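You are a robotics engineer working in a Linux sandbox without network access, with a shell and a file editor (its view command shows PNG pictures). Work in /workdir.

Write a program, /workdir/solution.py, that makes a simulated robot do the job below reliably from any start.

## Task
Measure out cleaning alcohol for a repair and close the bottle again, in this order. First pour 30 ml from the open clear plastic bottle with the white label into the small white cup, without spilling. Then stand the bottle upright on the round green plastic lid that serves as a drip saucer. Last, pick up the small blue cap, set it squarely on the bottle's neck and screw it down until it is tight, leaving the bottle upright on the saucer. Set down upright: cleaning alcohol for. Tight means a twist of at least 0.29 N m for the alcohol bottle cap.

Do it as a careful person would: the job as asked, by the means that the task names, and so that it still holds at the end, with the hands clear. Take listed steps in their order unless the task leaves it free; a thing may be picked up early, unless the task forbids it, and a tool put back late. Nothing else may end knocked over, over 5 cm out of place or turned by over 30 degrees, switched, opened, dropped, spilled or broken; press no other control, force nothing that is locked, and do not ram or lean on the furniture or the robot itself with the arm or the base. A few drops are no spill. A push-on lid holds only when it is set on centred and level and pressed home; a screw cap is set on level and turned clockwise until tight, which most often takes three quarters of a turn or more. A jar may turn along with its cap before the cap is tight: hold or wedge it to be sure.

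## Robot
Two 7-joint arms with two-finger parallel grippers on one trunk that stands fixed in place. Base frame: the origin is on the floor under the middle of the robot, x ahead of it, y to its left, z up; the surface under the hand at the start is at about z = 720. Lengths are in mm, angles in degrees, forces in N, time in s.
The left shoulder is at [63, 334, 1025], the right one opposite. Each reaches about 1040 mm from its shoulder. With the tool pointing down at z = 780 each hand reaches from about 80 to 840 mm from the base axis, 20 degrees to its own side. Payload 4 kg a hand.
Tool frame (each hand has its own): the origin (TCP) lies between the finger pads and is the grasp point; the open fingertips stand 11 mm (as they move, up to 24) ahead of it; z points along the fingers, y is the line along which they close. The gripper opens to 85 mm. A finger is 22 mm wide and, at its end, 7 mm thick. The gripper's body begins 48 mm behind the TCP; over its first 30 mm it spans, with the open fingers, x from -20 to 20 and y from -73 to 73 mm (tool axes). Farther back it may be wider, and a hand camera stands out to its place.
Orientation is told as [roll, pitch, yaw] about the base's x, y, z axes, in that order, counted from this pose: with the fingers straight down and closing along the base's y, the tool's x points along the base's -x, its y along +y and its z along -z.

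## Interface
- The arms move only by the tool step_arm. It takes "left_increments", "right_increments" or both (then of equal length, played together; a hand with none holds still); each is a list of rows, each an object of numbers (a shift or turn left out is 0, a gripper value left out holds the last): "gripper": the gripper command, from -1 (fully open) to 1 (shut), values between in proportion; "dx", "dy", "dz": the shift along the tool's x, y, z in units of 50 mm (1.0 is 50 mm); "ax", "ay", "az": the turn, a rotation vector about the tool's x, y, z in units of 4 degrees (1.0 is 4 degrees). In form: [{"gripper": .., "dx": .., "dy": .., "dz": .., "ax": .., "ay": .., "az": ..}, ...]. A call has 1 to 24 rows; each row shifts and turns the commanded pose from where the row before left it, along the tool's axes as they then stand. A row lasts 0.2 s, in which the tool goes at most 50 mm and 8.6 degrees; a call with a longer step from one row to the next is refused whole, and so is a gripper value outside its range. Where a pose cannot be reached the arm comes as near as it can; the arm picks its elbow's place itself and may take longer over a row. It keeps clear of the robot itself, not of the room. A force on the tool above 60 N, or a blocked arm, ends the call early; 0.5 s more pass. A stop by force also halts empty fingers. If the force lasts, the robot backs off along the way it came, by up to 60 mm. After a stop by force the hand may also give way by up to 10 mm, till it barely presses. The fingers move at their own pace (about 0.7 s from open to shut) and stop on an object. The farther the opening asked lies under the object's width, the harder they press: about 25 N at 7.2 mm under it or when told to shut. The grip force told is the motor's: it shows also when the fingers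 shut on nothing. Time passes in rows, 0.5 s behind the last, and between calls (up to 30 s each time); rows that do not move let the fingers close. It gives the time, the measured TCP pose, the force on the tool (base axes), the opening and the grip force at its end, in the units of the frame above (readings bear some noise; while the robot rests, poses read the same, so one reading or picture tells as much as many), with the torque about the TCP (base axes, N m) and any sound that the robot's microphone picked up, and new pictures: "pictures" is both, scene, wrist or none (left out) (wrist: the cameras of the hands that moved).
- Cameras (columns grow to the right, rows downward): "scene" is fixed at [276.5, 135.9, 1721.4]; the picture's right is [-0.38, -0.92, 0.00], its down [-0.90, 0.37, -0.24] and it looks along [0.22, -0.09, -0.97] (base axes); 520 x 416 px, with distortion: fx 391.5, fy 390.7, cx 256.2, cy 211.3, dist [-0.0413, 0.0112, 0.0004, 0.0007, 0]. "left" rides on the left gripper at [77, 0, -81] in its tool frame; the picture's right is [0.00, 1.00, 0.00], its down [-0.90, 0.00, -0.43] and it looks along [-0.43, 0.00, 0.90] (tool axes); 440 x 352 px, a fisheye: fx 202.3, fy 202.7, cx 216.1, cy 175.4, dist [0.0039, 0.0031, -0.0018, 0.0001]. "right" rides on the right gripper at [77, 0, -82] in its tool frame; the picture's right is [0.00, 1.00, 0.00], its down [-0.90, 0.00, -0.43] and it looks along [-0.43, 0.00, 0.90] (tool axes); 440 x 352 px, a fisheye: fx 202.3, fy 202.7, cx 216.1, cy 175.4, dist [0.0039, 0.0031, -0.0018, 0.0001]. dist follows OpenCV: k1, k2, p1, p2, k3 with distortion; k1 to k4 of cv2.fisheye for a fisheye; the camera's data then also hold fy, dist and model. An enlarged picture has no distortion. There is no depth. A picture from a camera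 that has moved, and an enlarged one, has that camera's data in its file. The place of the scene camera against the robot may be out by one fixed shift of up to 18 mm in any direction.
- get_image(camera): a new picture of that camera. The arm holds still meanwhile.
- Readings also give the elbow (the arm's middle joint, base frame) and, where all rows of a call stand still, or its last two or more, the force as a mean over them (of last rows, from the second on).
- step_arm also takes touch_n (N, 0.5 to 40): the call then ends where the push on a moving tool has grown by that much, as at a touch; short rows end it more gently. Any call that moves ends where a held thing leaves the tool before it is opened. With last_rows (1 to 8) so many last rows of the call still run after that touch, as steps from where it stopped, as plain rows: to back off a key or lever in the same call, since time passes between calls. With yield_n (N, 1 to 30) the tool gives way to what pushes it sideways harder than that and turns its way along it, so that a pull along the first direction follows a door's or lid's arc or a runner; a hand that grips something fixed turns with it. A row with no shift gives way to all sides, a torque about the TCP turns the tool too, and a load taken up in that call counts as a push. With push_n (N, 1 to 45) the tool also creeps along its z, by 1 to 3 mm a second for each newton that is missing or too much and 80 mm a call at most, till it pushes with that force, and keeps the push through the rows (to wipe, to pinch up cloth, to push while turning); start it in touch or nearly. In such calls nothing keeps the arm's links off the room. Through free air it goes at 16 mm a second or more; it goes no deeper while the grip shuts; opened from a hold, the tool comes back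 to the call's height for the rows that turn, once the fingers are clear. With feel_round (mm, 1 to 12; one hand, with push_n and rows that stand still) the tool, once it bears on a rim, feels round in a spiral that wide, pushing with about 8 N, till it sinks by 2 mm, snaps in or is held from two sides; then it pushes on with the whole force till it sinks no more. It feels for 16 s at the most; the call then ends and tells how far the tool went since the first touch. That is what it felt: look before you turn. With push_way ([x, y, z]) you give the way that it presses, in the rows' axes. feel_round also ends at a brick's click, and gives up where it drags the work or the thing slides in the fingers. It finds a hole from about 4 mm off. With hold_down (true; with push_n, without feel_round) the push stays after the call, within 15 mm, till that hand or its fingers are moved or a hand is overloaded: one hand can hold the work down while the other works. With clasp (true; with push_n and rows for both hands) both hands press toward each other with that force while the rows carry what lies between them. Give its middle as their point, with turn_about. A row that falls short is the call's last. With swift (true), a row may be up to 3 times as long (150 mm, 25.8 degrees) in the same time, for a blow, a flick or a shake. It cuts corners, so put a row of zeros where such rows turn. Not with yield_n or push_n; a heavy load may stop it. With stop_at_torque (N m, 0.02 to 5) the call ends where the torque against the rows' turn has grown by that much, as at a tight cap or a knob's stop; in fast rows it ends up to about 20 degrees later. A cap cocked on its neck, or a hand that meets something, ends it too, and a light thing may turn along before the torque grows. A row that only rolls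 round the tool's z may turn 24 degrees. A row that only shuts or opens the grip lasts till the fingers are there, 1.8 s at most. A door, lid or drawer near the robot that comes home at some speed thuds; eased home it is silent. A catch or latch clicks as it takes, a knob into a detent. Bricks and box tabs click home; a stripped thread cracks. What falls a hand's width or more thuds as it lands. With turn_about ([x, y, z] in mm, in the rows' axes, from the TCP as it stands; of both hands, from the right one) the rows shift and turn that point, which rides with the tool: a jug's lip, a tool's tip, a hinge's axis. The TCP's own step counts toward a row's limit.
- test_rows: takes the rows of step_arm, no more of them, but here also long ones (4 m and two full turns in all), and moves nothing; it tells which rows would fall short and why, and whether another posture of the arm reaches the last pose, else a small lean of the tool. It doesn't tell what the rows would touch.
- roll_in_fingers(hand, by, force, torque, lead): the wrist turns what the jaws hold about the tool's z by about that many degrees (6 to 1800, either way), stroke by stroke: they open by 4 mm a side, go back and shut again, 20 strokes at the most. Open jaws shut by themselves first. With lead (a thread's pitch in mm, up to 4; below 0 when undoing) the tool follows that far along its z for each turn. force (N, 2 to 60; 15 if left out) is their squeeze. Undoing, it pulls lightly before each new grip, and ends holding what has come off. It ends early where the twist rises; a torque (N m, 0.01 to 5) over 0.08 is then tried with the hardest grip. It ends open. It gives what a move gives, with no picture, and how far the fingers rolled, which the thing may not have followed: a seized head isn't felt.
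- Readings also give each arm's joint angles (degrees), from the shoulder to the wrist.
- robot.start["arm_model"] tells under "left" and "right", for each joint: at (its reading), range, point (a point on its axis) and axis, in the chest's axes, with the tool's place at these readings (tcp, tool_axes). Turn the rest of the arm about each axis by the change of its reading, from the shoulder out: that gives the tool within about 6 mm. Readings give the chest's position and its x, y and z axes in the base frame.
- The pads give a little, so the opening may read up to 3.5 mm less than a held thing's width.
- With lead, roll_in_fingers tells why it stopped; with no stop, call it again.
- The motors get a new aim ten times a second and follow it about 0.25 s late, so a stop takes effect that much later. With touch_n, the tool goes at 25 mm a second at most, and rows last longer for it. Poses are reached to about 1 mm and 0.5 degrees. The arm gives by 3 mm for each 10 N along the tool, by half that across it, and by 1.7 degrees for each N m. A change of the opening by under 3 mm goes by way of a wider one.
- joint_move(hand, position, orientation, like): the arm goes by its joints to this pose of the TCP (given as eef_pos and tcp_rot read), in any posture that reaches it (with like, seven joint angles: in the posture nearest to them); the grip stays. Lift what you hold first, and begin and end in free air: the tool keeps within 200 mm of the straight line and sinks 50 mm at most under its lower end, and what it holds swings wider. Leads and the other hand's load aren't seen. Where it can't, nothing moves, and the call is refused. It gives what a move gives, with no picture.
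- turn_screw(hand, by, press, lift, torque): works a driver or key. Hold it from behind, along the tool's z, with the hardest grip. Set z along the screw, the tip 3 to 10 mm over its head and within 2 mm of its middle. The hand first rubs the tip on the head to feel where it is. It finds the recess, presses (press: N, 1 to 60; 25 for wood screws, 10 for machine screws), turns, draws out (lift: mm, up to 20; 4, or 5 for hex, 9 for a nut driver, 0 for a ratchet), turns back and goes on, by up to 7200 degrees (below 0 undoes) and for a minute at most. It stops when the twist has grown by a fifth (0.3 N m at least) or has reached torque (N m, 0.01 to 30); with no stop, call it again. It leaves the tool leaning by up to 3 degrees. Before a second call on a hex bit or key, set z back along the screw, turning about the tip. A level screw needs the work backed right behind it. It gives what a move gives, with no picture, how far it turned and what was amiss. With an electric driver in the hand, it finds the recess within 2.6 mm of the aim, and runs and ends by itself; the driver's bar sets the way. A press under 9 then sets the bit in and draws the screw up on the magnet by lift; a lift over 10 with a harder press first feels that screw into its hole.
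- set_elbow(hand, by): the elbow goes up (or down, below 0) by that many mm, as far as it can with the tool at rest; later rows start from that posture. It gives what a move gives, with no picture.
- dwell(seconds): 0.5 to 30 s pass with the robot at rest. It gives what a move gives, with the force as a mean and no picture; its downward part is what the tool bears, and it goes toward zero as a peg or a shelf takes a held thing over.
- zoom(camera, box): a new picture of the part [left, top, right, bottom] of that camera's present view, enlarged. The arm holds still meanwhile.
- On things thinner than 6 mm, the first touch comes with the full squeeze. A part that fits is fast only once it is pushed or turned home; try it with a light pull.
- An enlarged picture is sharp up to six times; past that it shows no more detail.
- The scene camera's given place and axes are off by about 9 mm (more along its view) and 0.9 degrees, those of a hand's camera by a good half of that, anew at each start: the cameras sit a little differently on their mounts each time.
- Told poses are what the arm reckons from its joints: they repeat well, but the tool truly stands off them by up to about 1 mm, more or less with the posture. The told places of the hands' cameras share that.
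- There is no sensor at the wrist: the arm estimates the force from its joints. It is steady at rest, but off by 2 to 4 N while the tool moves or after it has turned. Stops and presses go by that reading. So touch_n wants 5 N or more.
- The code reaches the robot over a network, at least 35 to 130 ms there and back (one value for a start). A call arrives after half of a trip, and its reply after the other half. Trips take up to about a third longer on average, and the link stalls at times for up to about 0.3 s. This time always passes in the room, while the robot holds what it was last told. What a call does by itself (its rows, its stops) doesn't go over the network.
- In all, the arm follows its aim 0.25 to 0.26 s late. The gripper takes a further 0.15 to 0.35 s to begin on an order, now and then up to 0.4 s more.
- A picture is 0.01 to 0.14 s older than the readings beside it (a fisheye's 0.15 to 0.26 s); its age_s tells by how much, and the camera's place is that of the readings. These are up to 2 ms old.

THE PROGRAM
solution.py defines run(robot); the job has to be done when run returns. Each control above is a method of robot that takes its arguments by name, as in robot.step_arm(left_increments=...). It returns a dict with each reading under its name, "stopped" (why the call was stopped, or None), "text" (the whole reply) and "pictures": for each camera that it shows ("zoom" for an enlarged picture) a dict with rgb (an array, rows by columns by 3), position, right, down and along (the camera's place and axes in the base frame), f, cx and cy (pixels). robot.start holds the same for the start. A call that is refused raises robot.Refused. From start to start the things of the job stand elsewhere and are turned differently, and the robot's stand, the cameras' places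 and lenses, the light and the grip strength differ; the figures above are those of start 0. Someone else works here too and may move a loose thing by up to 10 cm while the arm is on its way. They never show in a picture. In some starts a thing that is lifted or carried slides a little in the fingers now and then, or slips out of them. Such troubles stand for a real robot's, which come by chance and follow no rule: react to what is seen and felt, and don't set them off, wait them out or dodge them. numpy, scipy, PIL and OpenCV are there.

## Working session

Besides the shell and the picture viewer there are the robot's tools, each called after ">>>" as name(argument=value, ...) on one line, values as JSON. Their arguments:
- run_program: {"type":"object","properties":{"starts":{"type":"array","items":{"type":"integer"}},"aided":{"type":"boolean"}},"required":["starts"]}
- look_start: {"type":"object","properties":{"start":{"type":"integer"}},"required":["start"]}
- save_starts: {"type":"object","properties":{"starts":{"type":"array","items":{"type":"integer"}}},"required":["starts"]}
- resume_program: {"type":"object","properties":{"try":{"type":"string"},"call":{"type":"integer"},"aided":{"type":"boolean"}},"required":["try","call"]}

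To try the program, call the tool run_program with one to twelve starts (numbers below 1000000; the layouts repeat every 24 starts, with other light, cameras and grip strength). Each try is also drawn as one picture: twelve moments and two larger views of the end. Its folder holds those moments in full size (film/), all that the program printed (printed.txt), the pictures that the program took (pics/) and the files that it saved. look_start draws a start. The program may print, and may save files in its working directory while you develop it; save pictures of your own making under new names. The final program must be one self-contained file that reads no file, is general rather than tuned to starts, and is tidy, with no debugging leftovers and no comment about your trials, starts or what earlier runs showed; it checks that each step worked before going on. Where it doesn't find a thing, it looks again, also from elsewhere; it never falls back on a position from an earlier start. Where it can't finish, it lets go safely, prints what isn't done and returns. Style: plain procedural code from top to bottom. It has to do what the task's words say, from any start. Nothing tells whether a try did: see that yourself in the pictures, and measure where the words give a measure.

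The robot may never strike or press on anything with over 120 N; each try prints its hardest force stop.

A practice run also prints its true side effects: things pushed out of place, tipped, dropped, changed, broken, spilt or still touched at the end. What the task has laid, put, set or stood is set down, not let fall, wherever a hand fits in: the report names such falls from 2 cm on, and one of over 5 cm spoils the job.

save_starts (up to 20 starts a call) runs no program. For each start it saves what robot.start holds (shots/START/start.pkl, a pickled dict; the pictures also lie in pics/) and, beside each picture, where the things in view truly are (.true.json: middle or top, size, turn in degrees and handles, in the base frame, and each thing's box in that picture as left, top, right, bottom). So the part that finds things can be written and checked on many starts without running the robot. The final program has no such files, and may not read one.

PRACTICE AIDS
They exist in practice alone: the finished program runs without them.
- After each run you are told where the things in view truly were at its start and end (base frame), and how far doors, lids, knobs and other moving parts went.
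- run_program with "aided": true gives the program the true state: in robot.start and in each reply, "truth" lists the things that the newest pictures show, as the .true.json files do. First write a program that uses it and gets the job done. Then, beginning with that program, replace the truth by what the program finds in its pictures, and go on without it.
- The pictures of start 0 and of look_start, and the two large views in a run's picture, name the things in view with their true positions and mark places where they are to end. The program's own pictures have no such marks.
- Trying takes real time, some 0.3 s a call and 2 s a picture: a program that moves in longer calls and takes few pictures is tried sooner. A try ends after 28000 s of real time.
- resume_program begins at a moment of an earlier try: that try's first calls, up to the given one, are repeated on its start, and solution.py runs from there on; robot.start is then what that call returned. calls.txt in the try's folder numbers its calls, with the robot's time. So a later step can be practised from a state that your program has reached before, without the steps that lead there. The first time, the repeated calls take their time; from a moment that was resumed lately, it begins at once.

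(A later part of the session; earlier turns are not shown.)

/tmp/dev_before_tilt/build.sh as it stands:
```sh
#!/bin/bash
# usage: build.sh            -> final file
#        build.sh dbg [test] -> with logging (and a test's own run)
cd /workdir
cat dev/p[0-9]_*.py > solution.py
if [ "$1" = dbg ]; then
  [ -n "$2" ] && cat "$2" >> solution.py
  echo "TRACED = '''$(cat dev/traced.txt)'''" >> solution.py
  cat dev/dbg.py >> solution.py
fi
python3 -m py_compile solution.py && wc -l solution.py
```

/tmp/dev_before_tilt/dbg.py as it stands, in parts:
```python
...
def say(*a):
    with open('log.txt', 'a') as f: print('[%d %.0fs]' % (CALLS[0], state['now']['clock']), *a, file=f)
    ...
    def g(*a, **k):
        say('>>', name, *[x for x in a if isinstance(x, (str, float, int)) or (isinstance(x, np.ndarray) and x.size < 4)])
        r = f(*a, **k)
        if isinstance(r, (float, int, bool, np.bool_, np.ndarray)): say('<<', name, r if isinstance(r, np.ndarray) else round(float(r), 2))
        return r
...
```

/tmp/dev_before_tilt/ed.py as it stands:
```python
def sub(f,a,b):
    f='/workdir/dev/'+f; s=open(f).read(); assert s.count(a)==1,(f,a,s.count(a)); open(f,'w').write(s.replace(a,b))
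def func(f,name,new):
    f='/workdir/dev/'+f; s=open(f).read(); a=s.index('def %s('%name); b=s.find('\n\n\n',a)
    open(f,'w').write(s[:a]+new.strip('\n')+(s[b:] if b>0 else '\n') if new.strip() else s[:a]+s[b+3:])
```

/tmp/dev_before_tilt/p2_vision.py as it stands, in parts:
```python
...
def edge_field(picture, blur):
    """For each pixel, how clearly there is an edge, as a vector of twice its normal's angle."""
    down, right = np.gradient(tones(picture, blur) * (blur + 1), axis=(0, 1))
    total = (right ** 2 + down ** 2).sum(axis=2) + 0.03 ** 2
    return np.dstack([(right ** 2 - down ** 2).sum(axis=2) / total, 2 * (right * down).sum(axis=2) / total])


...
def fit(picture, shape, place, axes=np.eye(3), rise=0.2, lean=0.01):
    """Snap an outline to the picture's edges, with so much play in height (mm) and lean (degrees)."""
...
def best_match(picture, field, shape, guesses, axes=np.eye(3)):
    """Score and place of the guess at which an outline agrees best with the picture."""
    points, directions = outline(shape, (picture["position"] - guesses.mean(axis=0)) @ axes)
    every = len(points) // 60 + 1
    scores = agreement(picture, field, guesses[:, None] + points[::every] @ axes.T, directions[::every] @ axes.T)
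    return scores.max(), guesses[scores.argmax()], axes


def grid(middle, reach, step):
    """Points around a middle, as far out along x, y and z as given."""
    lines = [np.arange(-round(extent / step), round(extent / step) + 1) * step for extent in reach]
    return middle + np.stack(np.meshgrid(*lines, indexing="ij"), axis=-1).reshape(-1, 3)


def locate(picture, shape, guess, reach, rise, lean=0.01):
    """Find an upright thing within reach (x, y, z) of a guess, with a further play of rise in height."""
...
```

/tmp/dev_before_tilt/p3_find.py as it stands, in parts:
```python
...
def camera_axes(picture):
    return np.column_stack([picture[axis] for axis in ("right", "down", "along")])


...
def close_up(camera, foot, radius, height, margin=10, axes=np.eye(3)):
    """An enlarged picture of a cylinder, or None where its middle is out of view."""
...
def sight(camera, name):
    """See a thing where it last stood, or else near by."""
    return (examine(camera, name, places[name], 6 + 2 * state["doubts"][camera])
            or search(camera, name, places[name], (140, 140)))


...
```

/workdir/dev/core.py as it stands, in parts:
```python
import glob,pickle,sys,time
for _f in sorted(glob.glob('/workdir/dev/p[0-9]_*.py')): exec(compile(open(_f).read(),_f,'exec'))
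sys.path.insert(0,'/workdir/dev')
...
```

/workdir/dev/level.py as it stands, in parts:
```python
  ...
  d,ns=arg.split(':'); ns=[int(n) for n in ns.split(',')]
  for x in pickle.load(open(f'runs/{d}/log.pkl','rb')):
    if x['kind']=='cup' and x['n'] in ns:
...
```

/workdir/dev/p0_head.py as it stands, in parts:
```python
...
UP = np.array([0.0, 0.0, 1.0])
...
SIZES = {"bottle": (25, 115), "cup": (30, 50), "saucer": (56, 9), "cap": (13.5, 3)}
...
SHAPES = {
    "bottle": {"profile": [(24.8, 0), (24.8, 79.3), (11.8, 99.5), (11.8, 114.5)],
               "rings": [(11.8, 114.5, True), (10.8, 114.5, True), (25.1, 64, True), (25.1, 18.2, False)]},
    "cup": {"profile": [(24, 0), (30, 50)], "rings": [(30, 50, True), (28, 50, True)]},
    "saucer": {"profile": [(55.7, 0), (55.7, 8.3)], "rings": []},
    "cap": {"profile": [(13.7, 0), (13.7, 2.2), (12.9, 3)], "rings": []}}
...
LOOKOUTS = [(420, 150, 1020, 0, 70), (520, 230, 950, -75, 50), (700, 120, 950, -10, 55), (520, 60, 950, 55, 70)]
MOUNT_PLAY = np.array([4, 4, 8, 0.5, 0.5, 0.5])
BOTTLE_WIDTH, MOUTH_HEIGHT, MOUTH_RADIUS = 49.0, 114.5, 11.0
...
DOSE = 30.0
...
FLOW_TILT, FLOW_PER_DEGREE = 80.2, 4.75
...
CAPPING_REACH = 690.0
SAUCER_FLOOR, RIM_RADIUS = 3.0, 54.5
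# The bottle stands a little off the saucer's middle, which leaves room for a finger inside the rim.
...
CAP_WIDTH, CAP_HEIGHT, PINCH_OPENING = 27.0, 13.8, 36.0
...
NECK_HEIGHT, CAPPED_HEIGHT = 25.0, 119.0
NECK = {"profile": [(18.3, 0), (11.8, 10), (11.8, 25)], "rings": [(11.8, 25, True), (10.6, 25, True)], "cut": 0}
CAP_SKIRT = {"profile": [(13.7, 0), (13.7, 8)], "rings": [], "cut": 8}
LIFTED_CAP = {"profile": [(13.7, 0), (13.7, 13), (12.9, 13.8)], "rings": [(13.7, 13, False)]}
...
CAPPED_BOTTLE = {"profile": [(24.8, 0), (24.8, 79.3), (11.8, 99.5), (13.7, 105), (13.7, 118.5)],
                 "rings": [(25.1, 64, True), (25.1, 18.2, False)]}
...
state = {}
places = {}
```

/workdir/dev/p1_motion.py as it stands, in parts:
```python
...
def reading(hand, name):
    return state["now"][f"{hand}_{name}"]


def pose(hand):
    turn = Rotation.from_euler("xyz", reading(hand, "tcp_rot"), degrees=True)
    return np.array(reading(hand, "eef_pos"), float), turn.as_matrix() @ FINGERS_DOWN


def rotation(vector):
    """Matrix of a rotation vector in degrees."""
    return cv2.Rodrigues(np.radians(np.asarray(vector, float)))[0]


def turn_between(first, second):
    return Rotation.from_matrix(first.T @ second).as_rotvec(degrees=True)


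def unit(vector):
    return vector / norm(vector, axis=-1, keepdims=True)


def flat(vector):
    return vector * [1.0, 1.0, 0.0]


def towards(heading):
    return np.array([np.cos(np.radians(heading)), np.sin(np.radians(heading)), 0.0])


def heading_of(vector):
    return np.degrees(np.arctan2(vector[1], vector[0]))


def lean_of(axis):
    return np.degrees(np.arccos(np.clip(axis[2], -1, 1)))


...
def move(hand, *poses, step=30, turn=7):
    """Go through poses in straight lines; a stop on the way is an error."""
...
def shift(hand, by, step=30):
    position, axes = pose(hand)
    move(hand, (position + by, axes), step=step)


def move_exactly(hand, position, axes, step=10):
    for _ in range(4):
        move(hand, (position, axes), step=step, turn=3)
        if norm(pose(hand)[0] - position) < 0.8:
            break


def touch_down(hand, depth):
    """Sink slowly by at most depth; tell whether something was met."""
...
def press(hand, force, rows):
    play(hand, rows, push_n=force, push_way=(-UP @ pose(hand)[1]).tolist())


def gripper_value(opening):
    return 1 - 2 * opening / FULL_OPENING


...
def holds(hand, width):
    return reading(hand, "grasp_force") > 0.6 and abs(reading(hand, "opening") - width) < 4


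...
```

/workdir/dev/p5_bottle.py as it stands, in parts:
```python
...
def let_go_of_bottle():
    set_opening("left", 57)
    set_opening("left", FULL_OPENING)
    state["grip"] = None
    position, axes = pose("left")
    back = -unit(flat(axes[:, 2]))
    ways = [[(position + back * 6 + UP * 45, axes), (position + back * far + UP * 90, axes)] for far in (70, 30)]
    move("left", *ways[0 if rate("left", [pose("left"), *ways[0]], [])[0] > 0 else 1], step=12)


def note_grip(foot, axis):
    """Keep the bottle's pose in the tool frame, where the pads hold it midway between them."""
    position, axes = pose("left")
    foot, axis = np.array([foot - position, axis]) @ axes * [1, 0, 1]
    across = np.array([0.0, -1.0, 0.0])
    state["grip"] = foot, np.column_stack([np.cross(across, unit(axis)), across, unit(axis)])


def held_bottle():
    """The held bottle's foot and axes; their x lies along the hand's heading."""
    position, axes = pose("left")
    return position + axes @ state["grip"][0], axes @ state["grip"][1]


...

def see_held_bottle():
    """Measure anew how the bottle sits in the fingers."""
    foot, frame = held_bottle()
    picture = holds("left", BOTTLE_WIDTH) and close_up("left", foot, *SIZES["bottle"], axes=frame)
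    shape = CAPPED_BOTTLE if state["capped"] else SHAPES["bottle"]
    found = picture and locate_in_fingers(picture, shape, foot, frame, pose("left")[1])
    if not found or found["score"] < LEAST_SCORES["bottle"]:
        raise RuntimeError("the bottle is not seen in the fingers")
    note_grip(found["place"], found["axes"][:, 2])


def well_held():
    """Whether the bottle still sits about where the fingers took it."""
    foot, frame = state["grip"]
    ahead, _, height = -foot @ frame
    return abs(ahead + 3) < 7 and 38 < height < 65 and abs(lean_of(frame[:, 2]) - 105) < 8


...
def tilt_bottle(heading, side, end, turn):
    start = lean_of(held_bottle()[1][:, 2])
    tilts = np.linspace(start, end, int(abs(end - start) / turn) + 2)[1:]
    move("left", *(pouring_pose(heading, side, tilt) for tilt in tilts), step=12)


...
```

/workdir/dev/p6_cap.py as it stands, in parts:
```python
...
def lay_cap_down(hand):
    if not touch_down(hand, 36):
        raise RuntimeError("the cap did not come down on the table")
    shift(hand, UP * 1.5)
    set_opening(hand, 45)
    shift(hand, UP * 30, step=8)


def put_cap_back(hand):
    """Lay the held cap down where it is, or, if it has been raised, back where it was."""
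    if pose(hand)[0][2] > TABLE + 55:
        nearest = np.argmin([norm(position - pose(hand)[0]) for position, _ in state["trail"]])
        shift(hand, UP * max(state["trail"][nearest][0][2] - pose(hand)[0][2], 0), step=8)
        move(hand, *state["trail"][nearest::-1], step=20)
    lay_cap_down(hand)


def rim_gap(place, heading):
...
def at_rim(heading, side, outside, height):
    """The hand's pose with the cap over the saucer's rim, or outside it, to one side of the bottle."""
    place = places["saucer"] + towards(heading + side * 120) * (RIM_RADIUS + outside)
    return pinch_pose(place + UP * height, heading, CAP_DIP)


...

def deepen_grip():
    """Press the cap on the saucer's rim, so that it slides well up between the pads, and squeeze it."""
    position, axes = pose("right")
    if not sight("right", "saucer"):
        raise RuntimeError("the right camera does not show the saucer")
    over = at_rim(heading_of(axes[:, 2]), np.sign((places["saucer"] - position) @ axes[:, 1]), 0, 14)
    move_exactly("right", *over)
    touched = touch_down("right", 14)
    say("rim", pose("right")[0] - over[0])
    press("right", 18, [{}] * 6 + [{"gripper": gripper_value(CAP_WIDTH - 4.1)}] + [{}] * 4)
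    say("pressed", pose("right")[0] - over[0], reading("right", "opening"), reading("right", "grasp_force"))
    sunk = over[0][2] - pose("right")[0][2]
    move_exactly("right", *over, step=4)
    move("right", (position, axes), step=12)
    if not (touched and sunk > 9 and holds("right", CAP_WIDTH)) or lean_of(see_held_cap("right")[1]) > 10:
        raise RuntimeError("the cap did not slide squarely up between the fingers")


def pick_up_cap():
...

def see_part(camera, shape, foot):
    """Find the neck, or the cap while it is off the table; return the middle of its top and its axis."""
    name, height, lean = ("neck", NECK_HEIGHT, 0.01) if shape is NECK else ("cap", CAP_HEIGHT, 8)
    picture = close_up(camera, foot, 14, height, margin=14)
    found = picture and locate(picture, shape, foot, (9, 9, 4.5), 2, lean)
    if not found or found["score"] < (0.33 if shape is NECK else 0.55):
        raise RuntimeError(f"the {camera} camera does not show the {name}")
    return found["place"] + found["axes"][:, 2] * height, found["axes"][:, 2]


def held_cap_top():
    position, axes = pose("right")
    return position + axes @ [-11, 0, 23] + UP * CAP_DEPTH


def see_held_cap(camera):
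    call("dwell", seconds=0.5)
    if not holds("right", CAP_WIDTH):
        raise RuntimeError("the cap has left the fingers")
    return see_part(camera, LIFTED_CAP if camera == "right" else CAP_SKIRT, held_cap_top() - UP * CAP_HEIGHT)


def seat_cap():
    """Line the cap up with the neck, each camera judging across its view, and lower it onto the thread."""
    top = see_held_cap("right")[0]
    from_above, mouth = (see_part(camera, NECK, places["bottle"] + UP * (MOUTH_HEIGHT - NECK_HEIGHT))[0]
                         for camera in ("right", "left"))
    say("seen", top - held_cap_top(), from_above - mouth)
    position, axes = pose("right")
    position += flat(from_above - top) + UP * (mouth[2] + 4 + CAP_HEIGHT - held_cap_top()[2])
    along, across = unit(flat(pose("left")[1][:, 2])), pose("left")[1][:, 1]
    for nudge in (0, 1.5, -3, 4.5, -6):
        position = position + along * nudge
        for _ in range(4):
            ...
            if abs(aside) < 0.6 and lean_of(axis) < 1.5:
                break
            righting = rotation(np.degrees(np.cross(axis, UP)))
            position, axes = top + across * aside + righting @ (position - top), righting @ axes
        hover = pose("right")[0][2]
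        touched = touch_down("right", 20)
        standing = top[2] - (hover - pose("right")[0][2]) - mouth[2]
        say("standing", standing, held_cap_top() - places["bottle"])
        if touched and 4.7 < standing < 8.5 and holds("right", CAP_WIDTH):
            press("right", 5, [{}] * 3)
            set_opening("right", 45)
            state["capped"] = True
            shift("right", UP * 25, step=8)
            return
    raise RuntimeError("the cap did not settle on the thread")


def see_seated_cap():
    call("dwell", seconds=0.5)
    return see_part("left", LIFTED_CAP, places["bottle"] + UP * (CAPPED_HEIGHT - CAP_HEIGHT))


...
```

View /tmp/m.png

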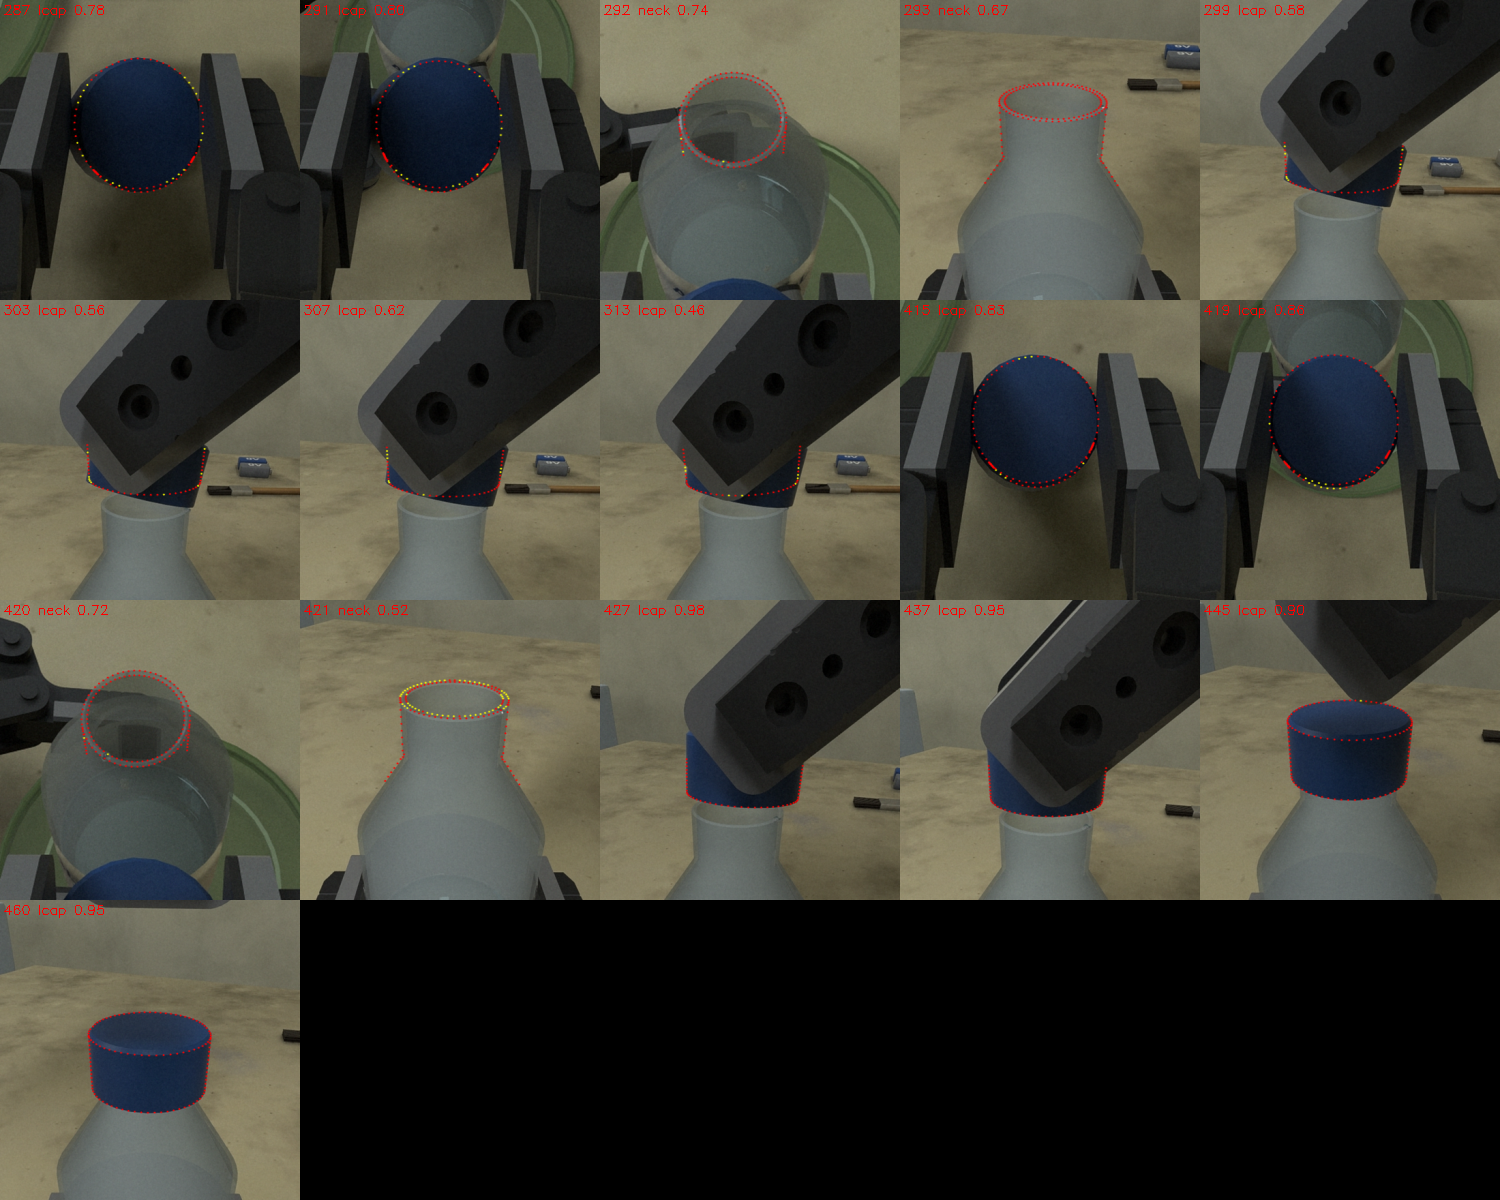

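```bash
cd /workdir; cat > /tmp/held2.py <<'E'
import pickle,glob,sys,time,os
src=''.join(open(f).read() for f in sorted(glob.glob('/workdir/dev/p[0-9]_*.py')))
exec(src)
cv2.setNumThreads(1)
np.set_printoptions(precision=1,suppress=True,linewidth=200)
cases=pickle.load(open('/tmp/heldcases.pkl','rb'))
def hunt(picture, shape, foot, frame, tool, stages):
    top = shape["profile"][-1][1]
    for blur, reach, step, swings in stages:
        field = edge_field(picture, blur)
        tops = foot + frame[:, 2] * top + grid(np.zeros(3), reach, step) @ tool.T
        frames = [rotation(tool[:, 1] * angle) @ frame for angle in swings]
        _, foot, frame = max((best_match(picture, field, shape, tops - axes[:, 2] * top, axes) for axes in frames),
                             key=lambda match: match[0])
    return fit(picture, shape, foot, frame, rise=20, lean=5)
FINE=(1.5,(1.8,2.4,1.8),0.6,range(-2,3))
COARSE=(3.0,(24,1.5,21),1.5,range(-21,22,3))
part=int(sys.argv[1])
for c in cases[part::2]:
    if c['old']>0.6: continue
    out=[]
    for st in ([FINE],[COARSE,FINE]):
        t=time.time(); f=hunt(c['pic'],SHAPES['bottle'],c['foot'],c['frame'],c['tool'],st)
        out.append('%.2f %s %5.1f %.1fs'%(f['score'],(c['pos']-f['place'])@f['axes'],lean_of(f['axes'][:,2]@c['tool']),time.time()-t))
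    print(c['d'][5:],c['n'],'old %.2f'%c['old'],' | '.join(out),flush=True)
E
export OMP_NUM_THREADS=1; python3 /tmp/held2.py 0 > /tmp/o0 & python3 /tmp/held2.py 1 > /tmp/o1; wait; sort -k1,1 -k2,2n /tmp/o0 /tmp/o1 | awk '$4<0.57'
```

```text
026_start1 204 old 0.55 0.54 [-2.5 -1.4 48.5] 105.5 0.1s | 0.56 [-2.7 -1.4 49. ] 105.3 0.7s
026_start1 208 old 0.52 0.52 [-2.6 -0.7 48.5] 105.5 0.1s | 0.52 [-2.6 -0.7 48.6] 105.5 0.7s
026_start1 212 old 0.53 0.53 [-3.4 -1.1 48.7] 105.4 0.1s | 0.53 [-3.4 -1.1 48.7] 105.4 0.7s
028_start11 167 old 0.54 0.54 [-2.   0.1 52.1] 106.3 0.1s | 0.54 [-2.   0.1 52.1] 106.3 0.7s
028_start11 171 old 0.54 0.54 [-1.7  0.1 52.2] 106.4 0.1s | 0.54 [-1.7  0.1 52.2] 106.4 0.7s
028_start6 142 old 0.55 0.62 [-0.8  1.4 50.6] 106.5 0.1s | 0.62 [-0.8  1.4 50.7] 106.5 0.7s
028_start6 154 old 0.43 0.56 [-0.9  1.5 50.9] 106.4 0.1s | 0.56 [-0.9  1.5 50.9] 106.4 0.7s
028_start6 158 old 0.46 0.56 [-0.7  1.4 50.5] 106.3 0.1s | 0.58 [-0.8  1.3 50.7] 106.6 0.7s
028_start9 140 old 0.53 0.21 [-2.6  0.6 48.2] 106.5 0.1s | 0.59 [-2.   1.4 53.9] 108.6 0.8s
028_start9 164 old 0.56 0.56 [-1.9  1.3 54.6] 108.2 0.1s | 0.56 [-1.9  1.3 54.6] 108.2 0.8s
030_start11 186 old 0.54 0.69 [-3.7  1.6 52. ] 105.8 0.1s | 0.69 [-3.7  1.6 51.9] 105.8 0.7s
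039_start2 213 old 0.39 0.62 [-3.9  1.3 51. ] 105.7 0.1s | 0.62 [-3.9  1.3 51. ] 105.7 0.7s
039_start2 291 old 0.46 0.54 [-3.3  1.7 56.2] 109.3 0.1s | 0.58 [-3.4  2.  56.7] 109.9 0.7s
039_start2 303 old 0.53 0.47 [-2.4  1.3 54.6] 110.5 0.1s | 0.58 [-3.   1.1 56.1] 109.9 0.7s
039_start2 307 old 0.33 0.50 [-3.2  2.  55.6] 109.9 0.1s | 0.53 [-3.3  1.7 55.7] 109.8 0.7s
039_start2 381 old 0.26 0.17 [ 1.7 -0.8 65. ] 104.1 0.1s | 0.32 [ 4.4  1.9 75.8] 126.9 0.7s
039_start2 389 old 0.43 0.22 [-2.5  0.5 65.9] 106.7 0.1s | 0.48 [-3.4 -2.2 83.8] 118.7 0.7s
039_start2 444 old 0.50 0.50 [-2.3  0.5 49.5] 104.5 0.1s | 0.62 [-3.   0.7 50.1] 105.5 0.7s
039_start2 451 old 0.45 0.16 [-3.1  0.4 47.4] 104.7 0.1s | 0.57 [-1.8  1.7 57.3] 112.1 0.7s
039_start2 455 old 0.56 0.52 [-1.8  1.7 57.4] 112.2 0.1s | 0.51 [-1.7  1.7 57.6] 112.0 0.7s
039_start2 459 old 0.45 0.53 [-1.5  2.1 57.6] 112.1 0.1s | 0.53 [-1.5  2.1 57.6] 112.2 0.7s
039_start2 463 old 0.24 0.52 [-1.5  2.1 57.5] 112.1 0.1s | 0.51 [-1.5  2.  57.3] 112.1 0.7s
039_start2 474 old 0.48 0.51 [-1.5  0.6 56.3] 111.8 0.2s | 0.49 [-1.4  0.6 56.5] 111.3 0.7s
039_start2 479 old 0.52 0.49 [-1.5  0.8 57.9] 110.9 0.1s | 0.49 [-1.5  0.8 57.9] 110.9 0.7s
039_start2 547 old 0.45 0.59 [-0.1  2.  55.8] 108.0 0.1s | 0.59 [-0.1  2.  55.8] 107.9 0.7s
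039_start2 551 old 0.48 0.58 [-0.   1.8 55.7] 107.9 0.1s | 0.57 [-0.   1.8 55.7] 107.9 0.7s
039_start2 555 old 0.26 0.53 [ 0.4  1.9 54.6] 107.7 0.1s | 0.59 [ 0.1  1.8 55.3] 107.9 0.7s
039_start2 629 old 0.33 0.62 [-3.1  2.1 50.4] 105.8 0.1s | 0.62 [-3.1  2.1 50.4] 105.8 0.7s
039_start2 707 old 0.25 0.62 [-4.4  2.1 51. ] 105.6 0.1s | 0.62 [-4.3  2.1 51. ] 105.6 0.7s
039_start2 779 old 0.55 0.61 [-3.7  1.8 51.1] 105.9 0.1s | 0.63 [-3.5  1.8 50.6] 106.1 0.7s
039_start2 783 old 0.28 0.62 [-3.5  2.3 51.4] 105.9 0.1s | 0.63 [-3.3  2.1 50.6] 106.2 0.7s
039_start3 105 old 0.47 0.59 [-2.6  0.8 49.9] 105.5 0.1s | 0.59 [-2.6  0.8 49.9] 105.5 0.7s
039_start3 113 old 0.56 0.20 [ 0.3  0.4 45.9] 106.0 0.1s | 0.56 [-0.1  0.6 52.6] 106.9 0.7s
039_start3 128 old 0.54 0.49 [-0.5 -0.2 54.8] 105.5 0.1s | 0.49 [-0.5 -0.2 54.8] 105.5 0.8s
039_start3 132 old 0.56 0.56 [-0.8 -0.3 54.6] 106.4 0.1s | 0.56 [-0.8 -0.3 54.6] 106.4 0.8s
039_start3 136 old 0.53 0.53 [-0.8 -0.2 54.8] 106.3 0.1s | 0.53 [-0.8 -0.2 54.8] 106.3 0.8s
039_start3 140 old 0.53 0.52 [-0.1 -0.5 53.7] 106.7 0.1s | 0.52 [-0.1 -0.5 53.7] 106.7 0.8s
039_start3 144 old 0.51 0.51 [-0.5  0.3 53.7] 106.6 0.1s | 0.51 [-0.5  0.2 53.8] 106.6 0.8s
039_start3 148 old 0.51 0.51 [-0.3 -0.7 53.6] 106.7 0.1s | 0.51 [-0.3 -0.7 53.6] 106.7 0.7s
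039_start8 239 old 0.56 0.56 [-1.5  0.  50.4] 106.1 0.1s | 0.56 [-1.5  0.  50.4] 106.1 0.7s
```

```bash
cd /workdir; cat > /tmp/e.py <<'E'
exec(open('/workdir/dev/ed.py').read())
func('p2_vision.py','locate_in_fingers','''
def locate_in_fingers(picture, shape, foot, frame, tool, searches):
    """Find a held thing that may have slid over the pads and swung about the line between them."""
    top = shape["profile"][-1][1]
    for blur, reach, step, swings in searches:
        field = edge_field(picture, blur)
        tops = foot + frame[:, 2] * top + grid(np.zeros(3), reach, step) @ tool.T
        frames = [rotation(tool[:, 1] * angle) @ frame for angle in swings]
        _, foot, frame = max((best_match(picture, field, shape, tops - axes[:, 2] * top, axes) for axes in frames),
                             key=lambda match: match[0])
    return fit(picture, shape, foot, frame, rise=20, lean=5)
''')
sub('p0_head.py','''MOUNT_PLAY =''','''# Searches for a thing in the fingers: the blur, the reach along the tool's axes, the step, and the swings.
WIDE_SEARCH = 3.0, (24, 1.5, 21), 1.5, range(-21, 22, 3)
CLOSE_SEARCH = 1.5, (1.8, 2.4, 1.8), 0.6, range(-2, 3)
MOUNT_PLAY =''')
func('p5_bottle.py','see_held_bottle','''
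def see_held_bottle():
    """Measure anew how the bottle sits in the fingers."""
    foot, frame = held_bottle()
    picture = holds("left", BOTTLE_WIDTH) and close_up("left", foot, *SIZES["bottle"], axes=frame)
    shape = CAPPED_BOTTLE if state["capped"] else SHAPES["bottle"]
    for searches, least_score in (([CLOSE_SEARCH], 0.52), ([WIDE_SEARCH, CLOSE_SEARCH], 0.38)):
        found = picture and locate_in_fingers(picture, shape, foot, frame, pose("left")[1], searches)
        if found and found["score"] > least_score:
            note_grip(found["place"], found["axes"][:, 2])
            return
    raise RuntimeError("the bottle is not seen in the fingers")
''')
func('p5_bottle.py','well_held','''
def well_held(slack=8):
    """Whether the bottle still sits about where the fingers took it, give or take some mm and degrees."""
    foot, frame = state["grip"]
    ahead, _, height = -foot @ frame
    return max(abs(ahead + 3), abs(height - 50), abs(lean_of(frame[:, 2]) - 105)) < slack
''')
sub('p5_bottle.py','''            see_held_bottle()
            tilt_bottle(heading, side, tilt, 1)''','''            see_held_bottle()
            if not well_held(14):
                return
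            tilt_bottle(heading, side, tilt, 1)''')
E
python3 /tmp/e.py; grep -n "limit +=" -B12 dev/p5_bottle.py | head -30
cat > /tmp/cap.py <<'E'
import pickle,glob,sys,time,os
src=''.join(open(f).read() for f in sorted(glob.glob('/workdir/dev/p[0-9]_*.py')))
exec(src)
np.set_printoptions(precision=1,suppress=True,linewidth=200)
for d in sorted(glob.glob('runs/03[89]*')):
    for e in pickle.load(open(d+'/log.pkl','rb')):
        if e['kind']!='lcap': continue
        state['now']=e['now']; pic=e['f']['picture']
        if not holds('right',27): continue
        cam='right' if norm(pic['position']-pose('right')[0]-pose('right')[1]@[77,0,-82])<30 else 'left'
        shape=LIFTED_CAP if cam=='right' else CAP_SKIRT
        top=held_cap_top()
        t=time.time()
        blur = max(2.5, 0.7 * pic["f"] / norm(top - pic["position"]))
        field=edge_field(pic,blur)
        frames=[rotation(v) for v in grid(np.zeros(3),(16,16,0),8)]
        ms=sorted((best_match(pic,field,shape,grid(top,(6,6,4.5),1.5)-a[:,2]*13.8,a) for a in frames),key=lambda m:-m[0])
        field=edge_field(pic,blur/2)
        fs=[fit(pic,shape,*best_match(pic,field,shape,grid(m[1],(1.5,1.5,1.5),0.5),m[2])[1:],rise=4,lean=8) for m in ms[:3]]
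        f=max(fs,key=lambda f:f['score'])
        print(d[5:],e['n'],cam,'old %.2f lean %.1f'%(e['f']['score'],lean_of(e['f']['axes'][:,2])),'true',e['truth']['cap_'][1],'new',['%.2f %.1f'%(g['score'],lean_of(g['axes'][:,2])) for g in fs],f['place']+f['axes'][:,2]*12.3-e['truth']['cap'],'%.1fs'%(time.time()-t))
E
OMP_NUM_THREADS=1 python3 /tmp/cap.py
```

```text
267-        volume = cup_volume()
268-        if volume < DOSE - 2:
269-            try:
270-                trickle(heading, side, limit, volume)
271-            finally:
272-                tilt_bottle(heading, side, 0, 3.5)
273-            call("dwell", seconds=1)
274-            volume = cup_volume()
275-            see_held_bottle()
276-        if volume >= DOSE - 2:
277-            print(f"The cup holds {volume:.1f} ml.")
278-            return
279:        limit += min(0.7 * (DOSE - volume) / FLOW_PER_DEGREE, 3)
038_start11 75 right old 0.91 lean 1.0 true 2 new ['0.96 16.1', '0.82 0.7', '0.94 18.8'] [-0.6  1.1  0.7] 0.4s
038_start11 79 right old 0.92 lean 2.7 true 3 new ['0.92 16.9', '0.92 14.3', '0.93 16.5'] [-0.7  1.   1.6] 0.4s
038_start11 87 left old 0.98 lean 2.7 true 3 new ['0.98 2.9', '0.98 2.7', '0.87 4.3'] [ 0.2 -0.9 -0.3] 0.3s
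038_start11 91 left old 0.98 lean 0.3 true 1 new ['0.98 0.3', '0.66 9.1', '0.98 0.6'] [-0.  -0.1 -0.8] 0.4s
039_start3 267 right old 0.95 lean 2.9 true 2 new ['0.96 17.2', '0.94 7.4', '0.94 11.5'] [ 1.7  0.  -1.8] 0.4s
039_start3 271 right old 0.94 lean 3.4 true 4 new ['0.96 8.5', '0.90 18.2', '0.92 20.7'] [ 2.6 -0.   0.2] 0.4s
039_start3 277 left old 0.98 lean 3.9 true 4 new ['0.98 3.9', '0.93 4.6', '0.70 14.7'] [-0.4  1.   2.3] 0.3s
039_start3 281 left old 0.98 lean 0.1 true 0 new ['0.98 0.1', '0.80 0.9', '0.97 0.4'] [-0.4  1.   0.9] 0.3s
039_start5 287 right old 0.78 lean 2.9 true 19 new ['0.80 7.6', '0.70 0.9', '0.63 18.0'] [0.3 0.7 9.3] 0.4s
039_start5 291 right old 0.80 lean 2.7 true 19 new ['0.73 9.1', '0.78 3.0', '0.67 17.2'] [ 1.9 -0.2  2.4] 0.4s
039_start5 299 left old 0.58 lean 1.4 true 19 new ['0.88 19.2', '0.88 18.9', '0.56 10.5'] [ 0.5 -2.4  6.8] 0.3s
039_start5 303 left old 0.56 lean 1.7 true 18 new ['0.84 18.5', '0.90 17.5', '0.57 9.7'] [-0.1  0.5  6.7] 0.4s
039_start5 307 left old 0.62 lean 2.1 true 16 new ['0.87 15.3', '0.83 16.4', '0.62 9.8'] [-0.5  0.   6.3] 0.3s
039_start5 313 left old 0.46 lean 2.8 true 14 new ['0.85 13.5', '0.64 9.3', '0.81 14.7'] [-1.   0.5  6.2] 0.4s
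039_start5 415 right old 0.83 lean 2.3 true 8 new ['0.80 9.5', '0.91 18.0', '0.91 15.6'] [ 1.1 -0.8  0.7] 0.4s
039_start5 419 right old 0.86 lean 2.7 true 7 new ['0.92 15.8', '0.91 16.1', '0.87 17.7'] [ 1.1 -0.5  2. ] 0.4s
039_start5 427 left old 0.98 lean 6.4 true 7 new ['0.98 6.6', '0.97 7.1', '0.61 7.0'] [-0.4  0.9  3.2] 0.4s
039_start5 437 left old 0.95 lean 0.2 true 0 new ['0.95 0.2', '0.95 0.4', '0.89 2.0'] [-0.5  0.5  1.6] 0.3s
039_start8 346 right old 0.86 lean 1.5 true 6 new ['0.91 17.3', '0.90 19.0', '0.86 2.7'] [ 2.9 -1.8 -1.9] 0.4s
039_start8 350 right old 0.82 lean 1.1 true 5 new ['0.91 18.0', '0.65 10.3', '0.90 3.3'] [ 1.7 -1.6 -0.4] 0.4s
039_start8 356 left old 0.85 lean 4.5 true 5 new ['0.85 4.5', '0.85 5.3', '0.70 4.6'] [-0.9 -0.2  1.7] 0.4s
039_start8 362 left old 0.85 lean 0.3 true 0 new ['0.85 0.4', '0.84 0.1', '0.83 2.8'] [-0.7 -0.5  0.8] 0.3s
```

```bash
cd /workdir; cat > /tmp/rim.py <<'E'
import pickle,glob,sys,time,os
src=''.join(open(f).read() for f in sorted(glob.glob('/workdir/dev/p[0-9]_*.py')))
exec(src)
np.set_printoptions(precision=1,suppress=True,linewidth=200)
for d in sys.argv[1:]:
    L=pickle.load(open(d+'/log.pkl','rb'))
    for a,b in zip(L,L[1:]):
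        if a['kind']=='saucer' and b['kind']=='lcap':
            state['now']=a['now']; p,ax=pose('right'); places['saucer']=flat(a['f']['place'])+UP*720
            h=heading_of(ax[:,2]); side=np.sign((places["saucer"] - p) @ ax[:, 1])
            off=a['truth']['cap']-held_cap_top()
            spot=places['saucer']+towards(h+side*120)*54.5
            B=np.array([towards(h),towards(h+90),UP])
            print(d,a['n'],'head %.0f side %d'%(h,side),'cap off (ahead,left,up)',B@off,'tilt',a['truth']['cap_'][1],'true R %.1f'%norm(flat(spot+off-a['truth']['saucer'])),end=' ')
            state['now']=b['now']; print('after',B@(b['truth']['cap']-held_cap_top()),b['truth']['cap_'][1],'saucer moved',b['truth']['saucer']-a['truth']['saucer'], 'bottle rel', B@(a['truth']['bottle']-a['truth']['saucer']))
E
python3 /tmp/rim.py runs/038* runs/039_start{3,5,8}
```

```text
runs/038_start11 56 head 33 side -1 cap off (ahead,left,up) [ 2.   0.6 -9. ] tilt 0 true R 50.7 after [ 1.6  0.2 -3.5] 2 saucer moved [0. 0. 0.] bottle rel [0. 0. 3.]
runs/039_start3 248 head 72 side -1 cap off (ahead,left,up) [ 1.8  0.6 -9.2] tilt 0 true R 54.8 after [ 1.4 -0.4 -3.8] 2 saucer moved [-1.  0.  0.] bottle rel [5.4 2.8 3. ]
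runs/039_start5 270 head -3 side -1 cap off (ahead,left,up) [ 0.3 -0.8 -9.9] tilt 0 true R 55.8 after [-0.3 -1.6 -9.7] 19 saucer moved [-3. -2.  0.] bottle rel [-3.3  4.8  3. ]
runs/039_start5 398 head 23 side -1 cap off (ahead,left,up) [ 0.8 -0.6 -9.1] tilt 0 true R 55.1 after [ 0.9 -0.1 -5.2] 8 saucer moved [-1. -1.  0.] bottle rel [2.7 6.5 3. ]
runs/039_start8 333 head 55 side -1 cap off (ahead,left,up) [-0.2  0.5 -9.9] tilt 1 true R 58.3 after [-0.1  0.6 -5.3] 6 saucer moved [1. 0. 0.] bottle rel [2.4 5.3 3. ]
```

```bash
cd /workdir; cat > /tmp/neck.py <<'E'
import pickle,glob,sys,time,os
src=''.join(open(f).read() for f in sorted(glob.glob('/workdir/dev/p[0-9]_*.py')))
exec(src)
np.set_printoptions(precision=1,suppress=True,linewidth=200)
def locate2(picture, shape, guess, reach, rise, lean=0.01):
    blur = max(2.5, 0.7 * picture["f"] / norm(guess - picture["position"]))
    guess = best_match(picture, edge_field(picture, blur), shape, grid(guess, reach, 1.5))[1]
    farther = np.linspace(-2 * rise, 2 * rise, 9)[:, None, None] * unit(guess - picture["position"])
    guesses = (grid(np.zeros(3), (2.4, 2.4, 0), 0.4) @ camera_axes(picture).T + guess + farther).reshape(-1, 3)
    guess = best_match(picture, edge_field(picture, blur / 2), shape, guesses)[1]
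    fits = [fit(picture, shape, guess + UP * higher, rise=2 * rise, lean=lean) for higher in (-1.4, 0, 1.4)]
    return max(fits, key=lambda found: found["score"])
for d in sorted(glob.glob('runs/03[89]*')+glob.glob('runs/02[68]*')):
    for e in pickle.load(open(d+'/log.pkl','rb')):
        if e['kind']!='neck': continue
        state['now']=e['now']; pic=e['f']['picture']; T=e['truth']['bottle']+UP*89.5
        cam='right' if norm(pic['position']-T)>120 else 'left'
        out=[]
        for L in (locate,locate2):
            fs=[L(pic,NECK,T+np.random.uniform(-1.5,1.5,3),(9,9,4.5),2) for _ in range(5)]
            out.append(' '.join('%.2f/%4.1f'%(f['score'],(f['place']-T)[2]) for f in fs))
        print(d[5:],e['n'],cam[0],'%.2f'%e['f']['score'],e['f']['place']-T,' | '.join(out))
E
OMP_NUM_THREADS=1 python3 /tmp/neck.py | awk '$3=="l"'
```

```text
026_start0 246 l 0.59 [0.4 0.3 0.5] 0.59/ 0.5 0.59/ 0.5 0.59/ 0.5 0.59/ 0.5 0.59/ 0.5 | 0.59/ 0.5 0.50/ 1.0 0.59/ 0.5 0.59/ 0.5 0.59/ 0.5
026_start1 485 l 0.62 [-1.3  2.7  1. ] 0.62/ 1.0 0.62/ 1.0 0.62/ 1.0 0.62/ 1.0 0.62/ 1.0 | 0.62/ 1.0 0.62/ 1.0 0.62/ 1.0 0.52/ 1.7 0.62/ 1.0
028_start6 297 l 0.64 [-0.4 -0.5 -0.2] 0.64/-0.2 0.46/ 1.0 0.64/-0.2 0.64/-0.2 0.64/-0.2 | 0.64/-0.2 0.46/ 1.0 0.64/-0.2 0.46/ 0.4 0.64/-0.2
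038_start11 81 l 0.62 [-0.5  0.2 -1.4] 0.62/-1.4 0.62/-1.4 0.62/-1.4 0.62/-1.4 0.62/-1.4 | 0.62/-1.4 0.62/-1.4 0.62/-1.4 0.62/-1.4 0.62/-1.4
039_start3 273 l 0.55 [-0.7  0.8 -0.3] 0.55/-0.3 0.55/-0.3 0.55/-0.3 0.55/-0.3 0.55/-0.3 | 0.55/-0.3 0.55/-0.3 0.55/-0.3 0.55/-0.3 0.55/-0.3
039_start5 293 l 0.67 [-0.7  0.6  0.6] 0.67/ 0.6 0.68/ 0.5 0.67/ 0.6 0.67/ 0.6 0.68/ 0.5 | 0.67/ 0.6 0.68/ 0.6 0.68/ 0.6 0.68/ 0.6 0.68/ 0.6
039_start5 421 l 0.52 [-1.1  0.8  0.8] 0.67/ 0.2 0.66/ 0.2 0.66/ 0.2 0.66/ 0.2 0.52/ 0.8 | 0.67/ 0.2 0.66/ 0.2 0.66/ 0.2 0.66/ 0.2 0.66/ 0.2
039_start8 352 l 0.64 [-0.9  0.9  0. ] 0.64/ 0.0 0.64/ 0.0 0.64/ 0.0 0.64/ 0.0 0.64/ 0.0 | 0.64/ 0.0 0.64/ 0.0 0.64/ 0.0 0.64/ 0.0 0.64/ 0.0
```

```bash
cd /workdir; cat > /tmp/e.py <<'E'
exec(open('/workdir/dev/ed.py').read())
sub('p2_vision.py','for higher in (-1.4, 0, 1.4)]','\n            for higher in (-1.4, -0.7, 0, 0.7, 1.4)]'.lstrip(' '))
sub('p2_vision.py','lean=lean) \n','lean=lean)\n')
sub('p5_bottle.py','''        limit += min(0.7 * (DOSE - volume) / FLOW_PER_DEGREE, 3)''','''        if well_held(14):
            limit += min(0.7 * (DOSE - volume) / FLOW_PER_DEGREE, 3)''')
sub('p0_head.py','RIM_RADIUS = 3.0, 54.5','RIM_RADIUS = 3.0, 53.5')
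sub('p6_cap.py','4.7 < standing','4.3 < standing')
func('p6_cap.py','put_cap_back','''
def put_cap_back(hand):
    """Take the held cap back along its way and lay it down where it was."""
    nearest = np.argmin([norm(position - pose(hand)[0]) + norm(turn_between(axes, pose(hand)[1]))
                         for position, axes in state["trail"]])
    shift(hand, UP * max(state["trail"][nearest][0][2] - pose(hand)[0][2], 0), step=8)
    move(hand, *state["trail"][nearest::-1], step=20)
    lay_cap_down(hand)
''')
func('p6_cap.py','deepen_grip','''
def deepen_grip():
    """Press the cap on the saucer's rim, so that it slides well up between the pads, and squeeze it."""
    position, axes = pose("right")
    if not sight("right", "saucer"):
        raise RuntimeError("the right camera does not show the saucer")
    over = at_rim(heading_of(axes[:, 2]), np.sign((places["saucer"] - position) @ axes[:, 1]), 0, 14)
    move_exactly("right", *over)
    opening, touched = reading("right", "opening"), touch_down("right", 14)
    say("rim", pose("right")[0] - over[0], opening)
    press("right", 18, [{}] * 6 + [{"gripper": gripper_value(CAP_WIDTH - 4.1)}] + [{}] * 4)
    say("pressed", pose("right")[0] - over[0], reading("right", "opening"), reading("right", "grasp_force"))
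    sunk = over[0][2] - pose("right")[0][2]
    move_exactly("right", *over, step=4)
    move("right", (position, axes), step=12)
    if not (touched and sunk > 9 and holds("right", CAP_WIDTH)) or reading("right", "opening") > opening + 1.7:
        raise RuntimeError("the cap did not slide squarely up between the fingers")
''')
func('p6_cap.py','see_part','''
def see_part(camera, shape, foot, least_score):
    """Find the neck, or the cap while it is off the table; return the middle of its top and its axis."""
    name, height, lean = ("neck", NECK_HEIGHT, 0.01) if shape is NECK else ("cap", CAP_HEIGHT, 8)
    picture = close_up(camera, foot, 14, height, margin=14)
    found = picture and locate(picture, shape, foot, (9, 9, 4.5), 2, lean)
    if not found or found["score"] < least_score:
        raise RuntimeError(f"the {camera} camera does not show the {name} upright")
    return found["place"] + found["axes"][:, 2] * height, found["axes"][:, 2]
''')
sub('p6_cap.py','''    return see_part(camera, LIFTED_CAP if camera == "right" else CAP_SKIRT, held_cap_top() - UP * CAP_HEIGHT)''',
'''    shape, least_score = (LIFTED_CAP, 0.55) if camera == "right" else (CAP_SKIRT, 0.7)
    return see_part(camera, shape, held_cap_top() - UP * CAP_HEIGHT, least_score)''')
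sub('p6_cap.py','''(MOUTH_HEIGHT - NECK_HEIGHT))[0]''','''(MOUTH_HEIGHT - NECK_HEIGHT), 0.33)[0]''')
sub('p6_cap.py','''(CAPPED_HEIGHT - CAP_HEIGHT))''','''(CAPPED_HEIGHT - CAP_HEIGHT), 0.55)''')
E
python3 /tmp/e.py; grep -n "higher" -A1 dev/p2_vision.py; dev/build.sh dbg
```

```text
153:    fits = [fit(picture, shape, guess + UP * higher, rise=2 * rise, lean=lean)
154:            for higher in (-1.4, -0.7, 0, 0.7, 1.4)]
155-    return max(fits, key=lambda found: found["score"])
1618 solution.py
```

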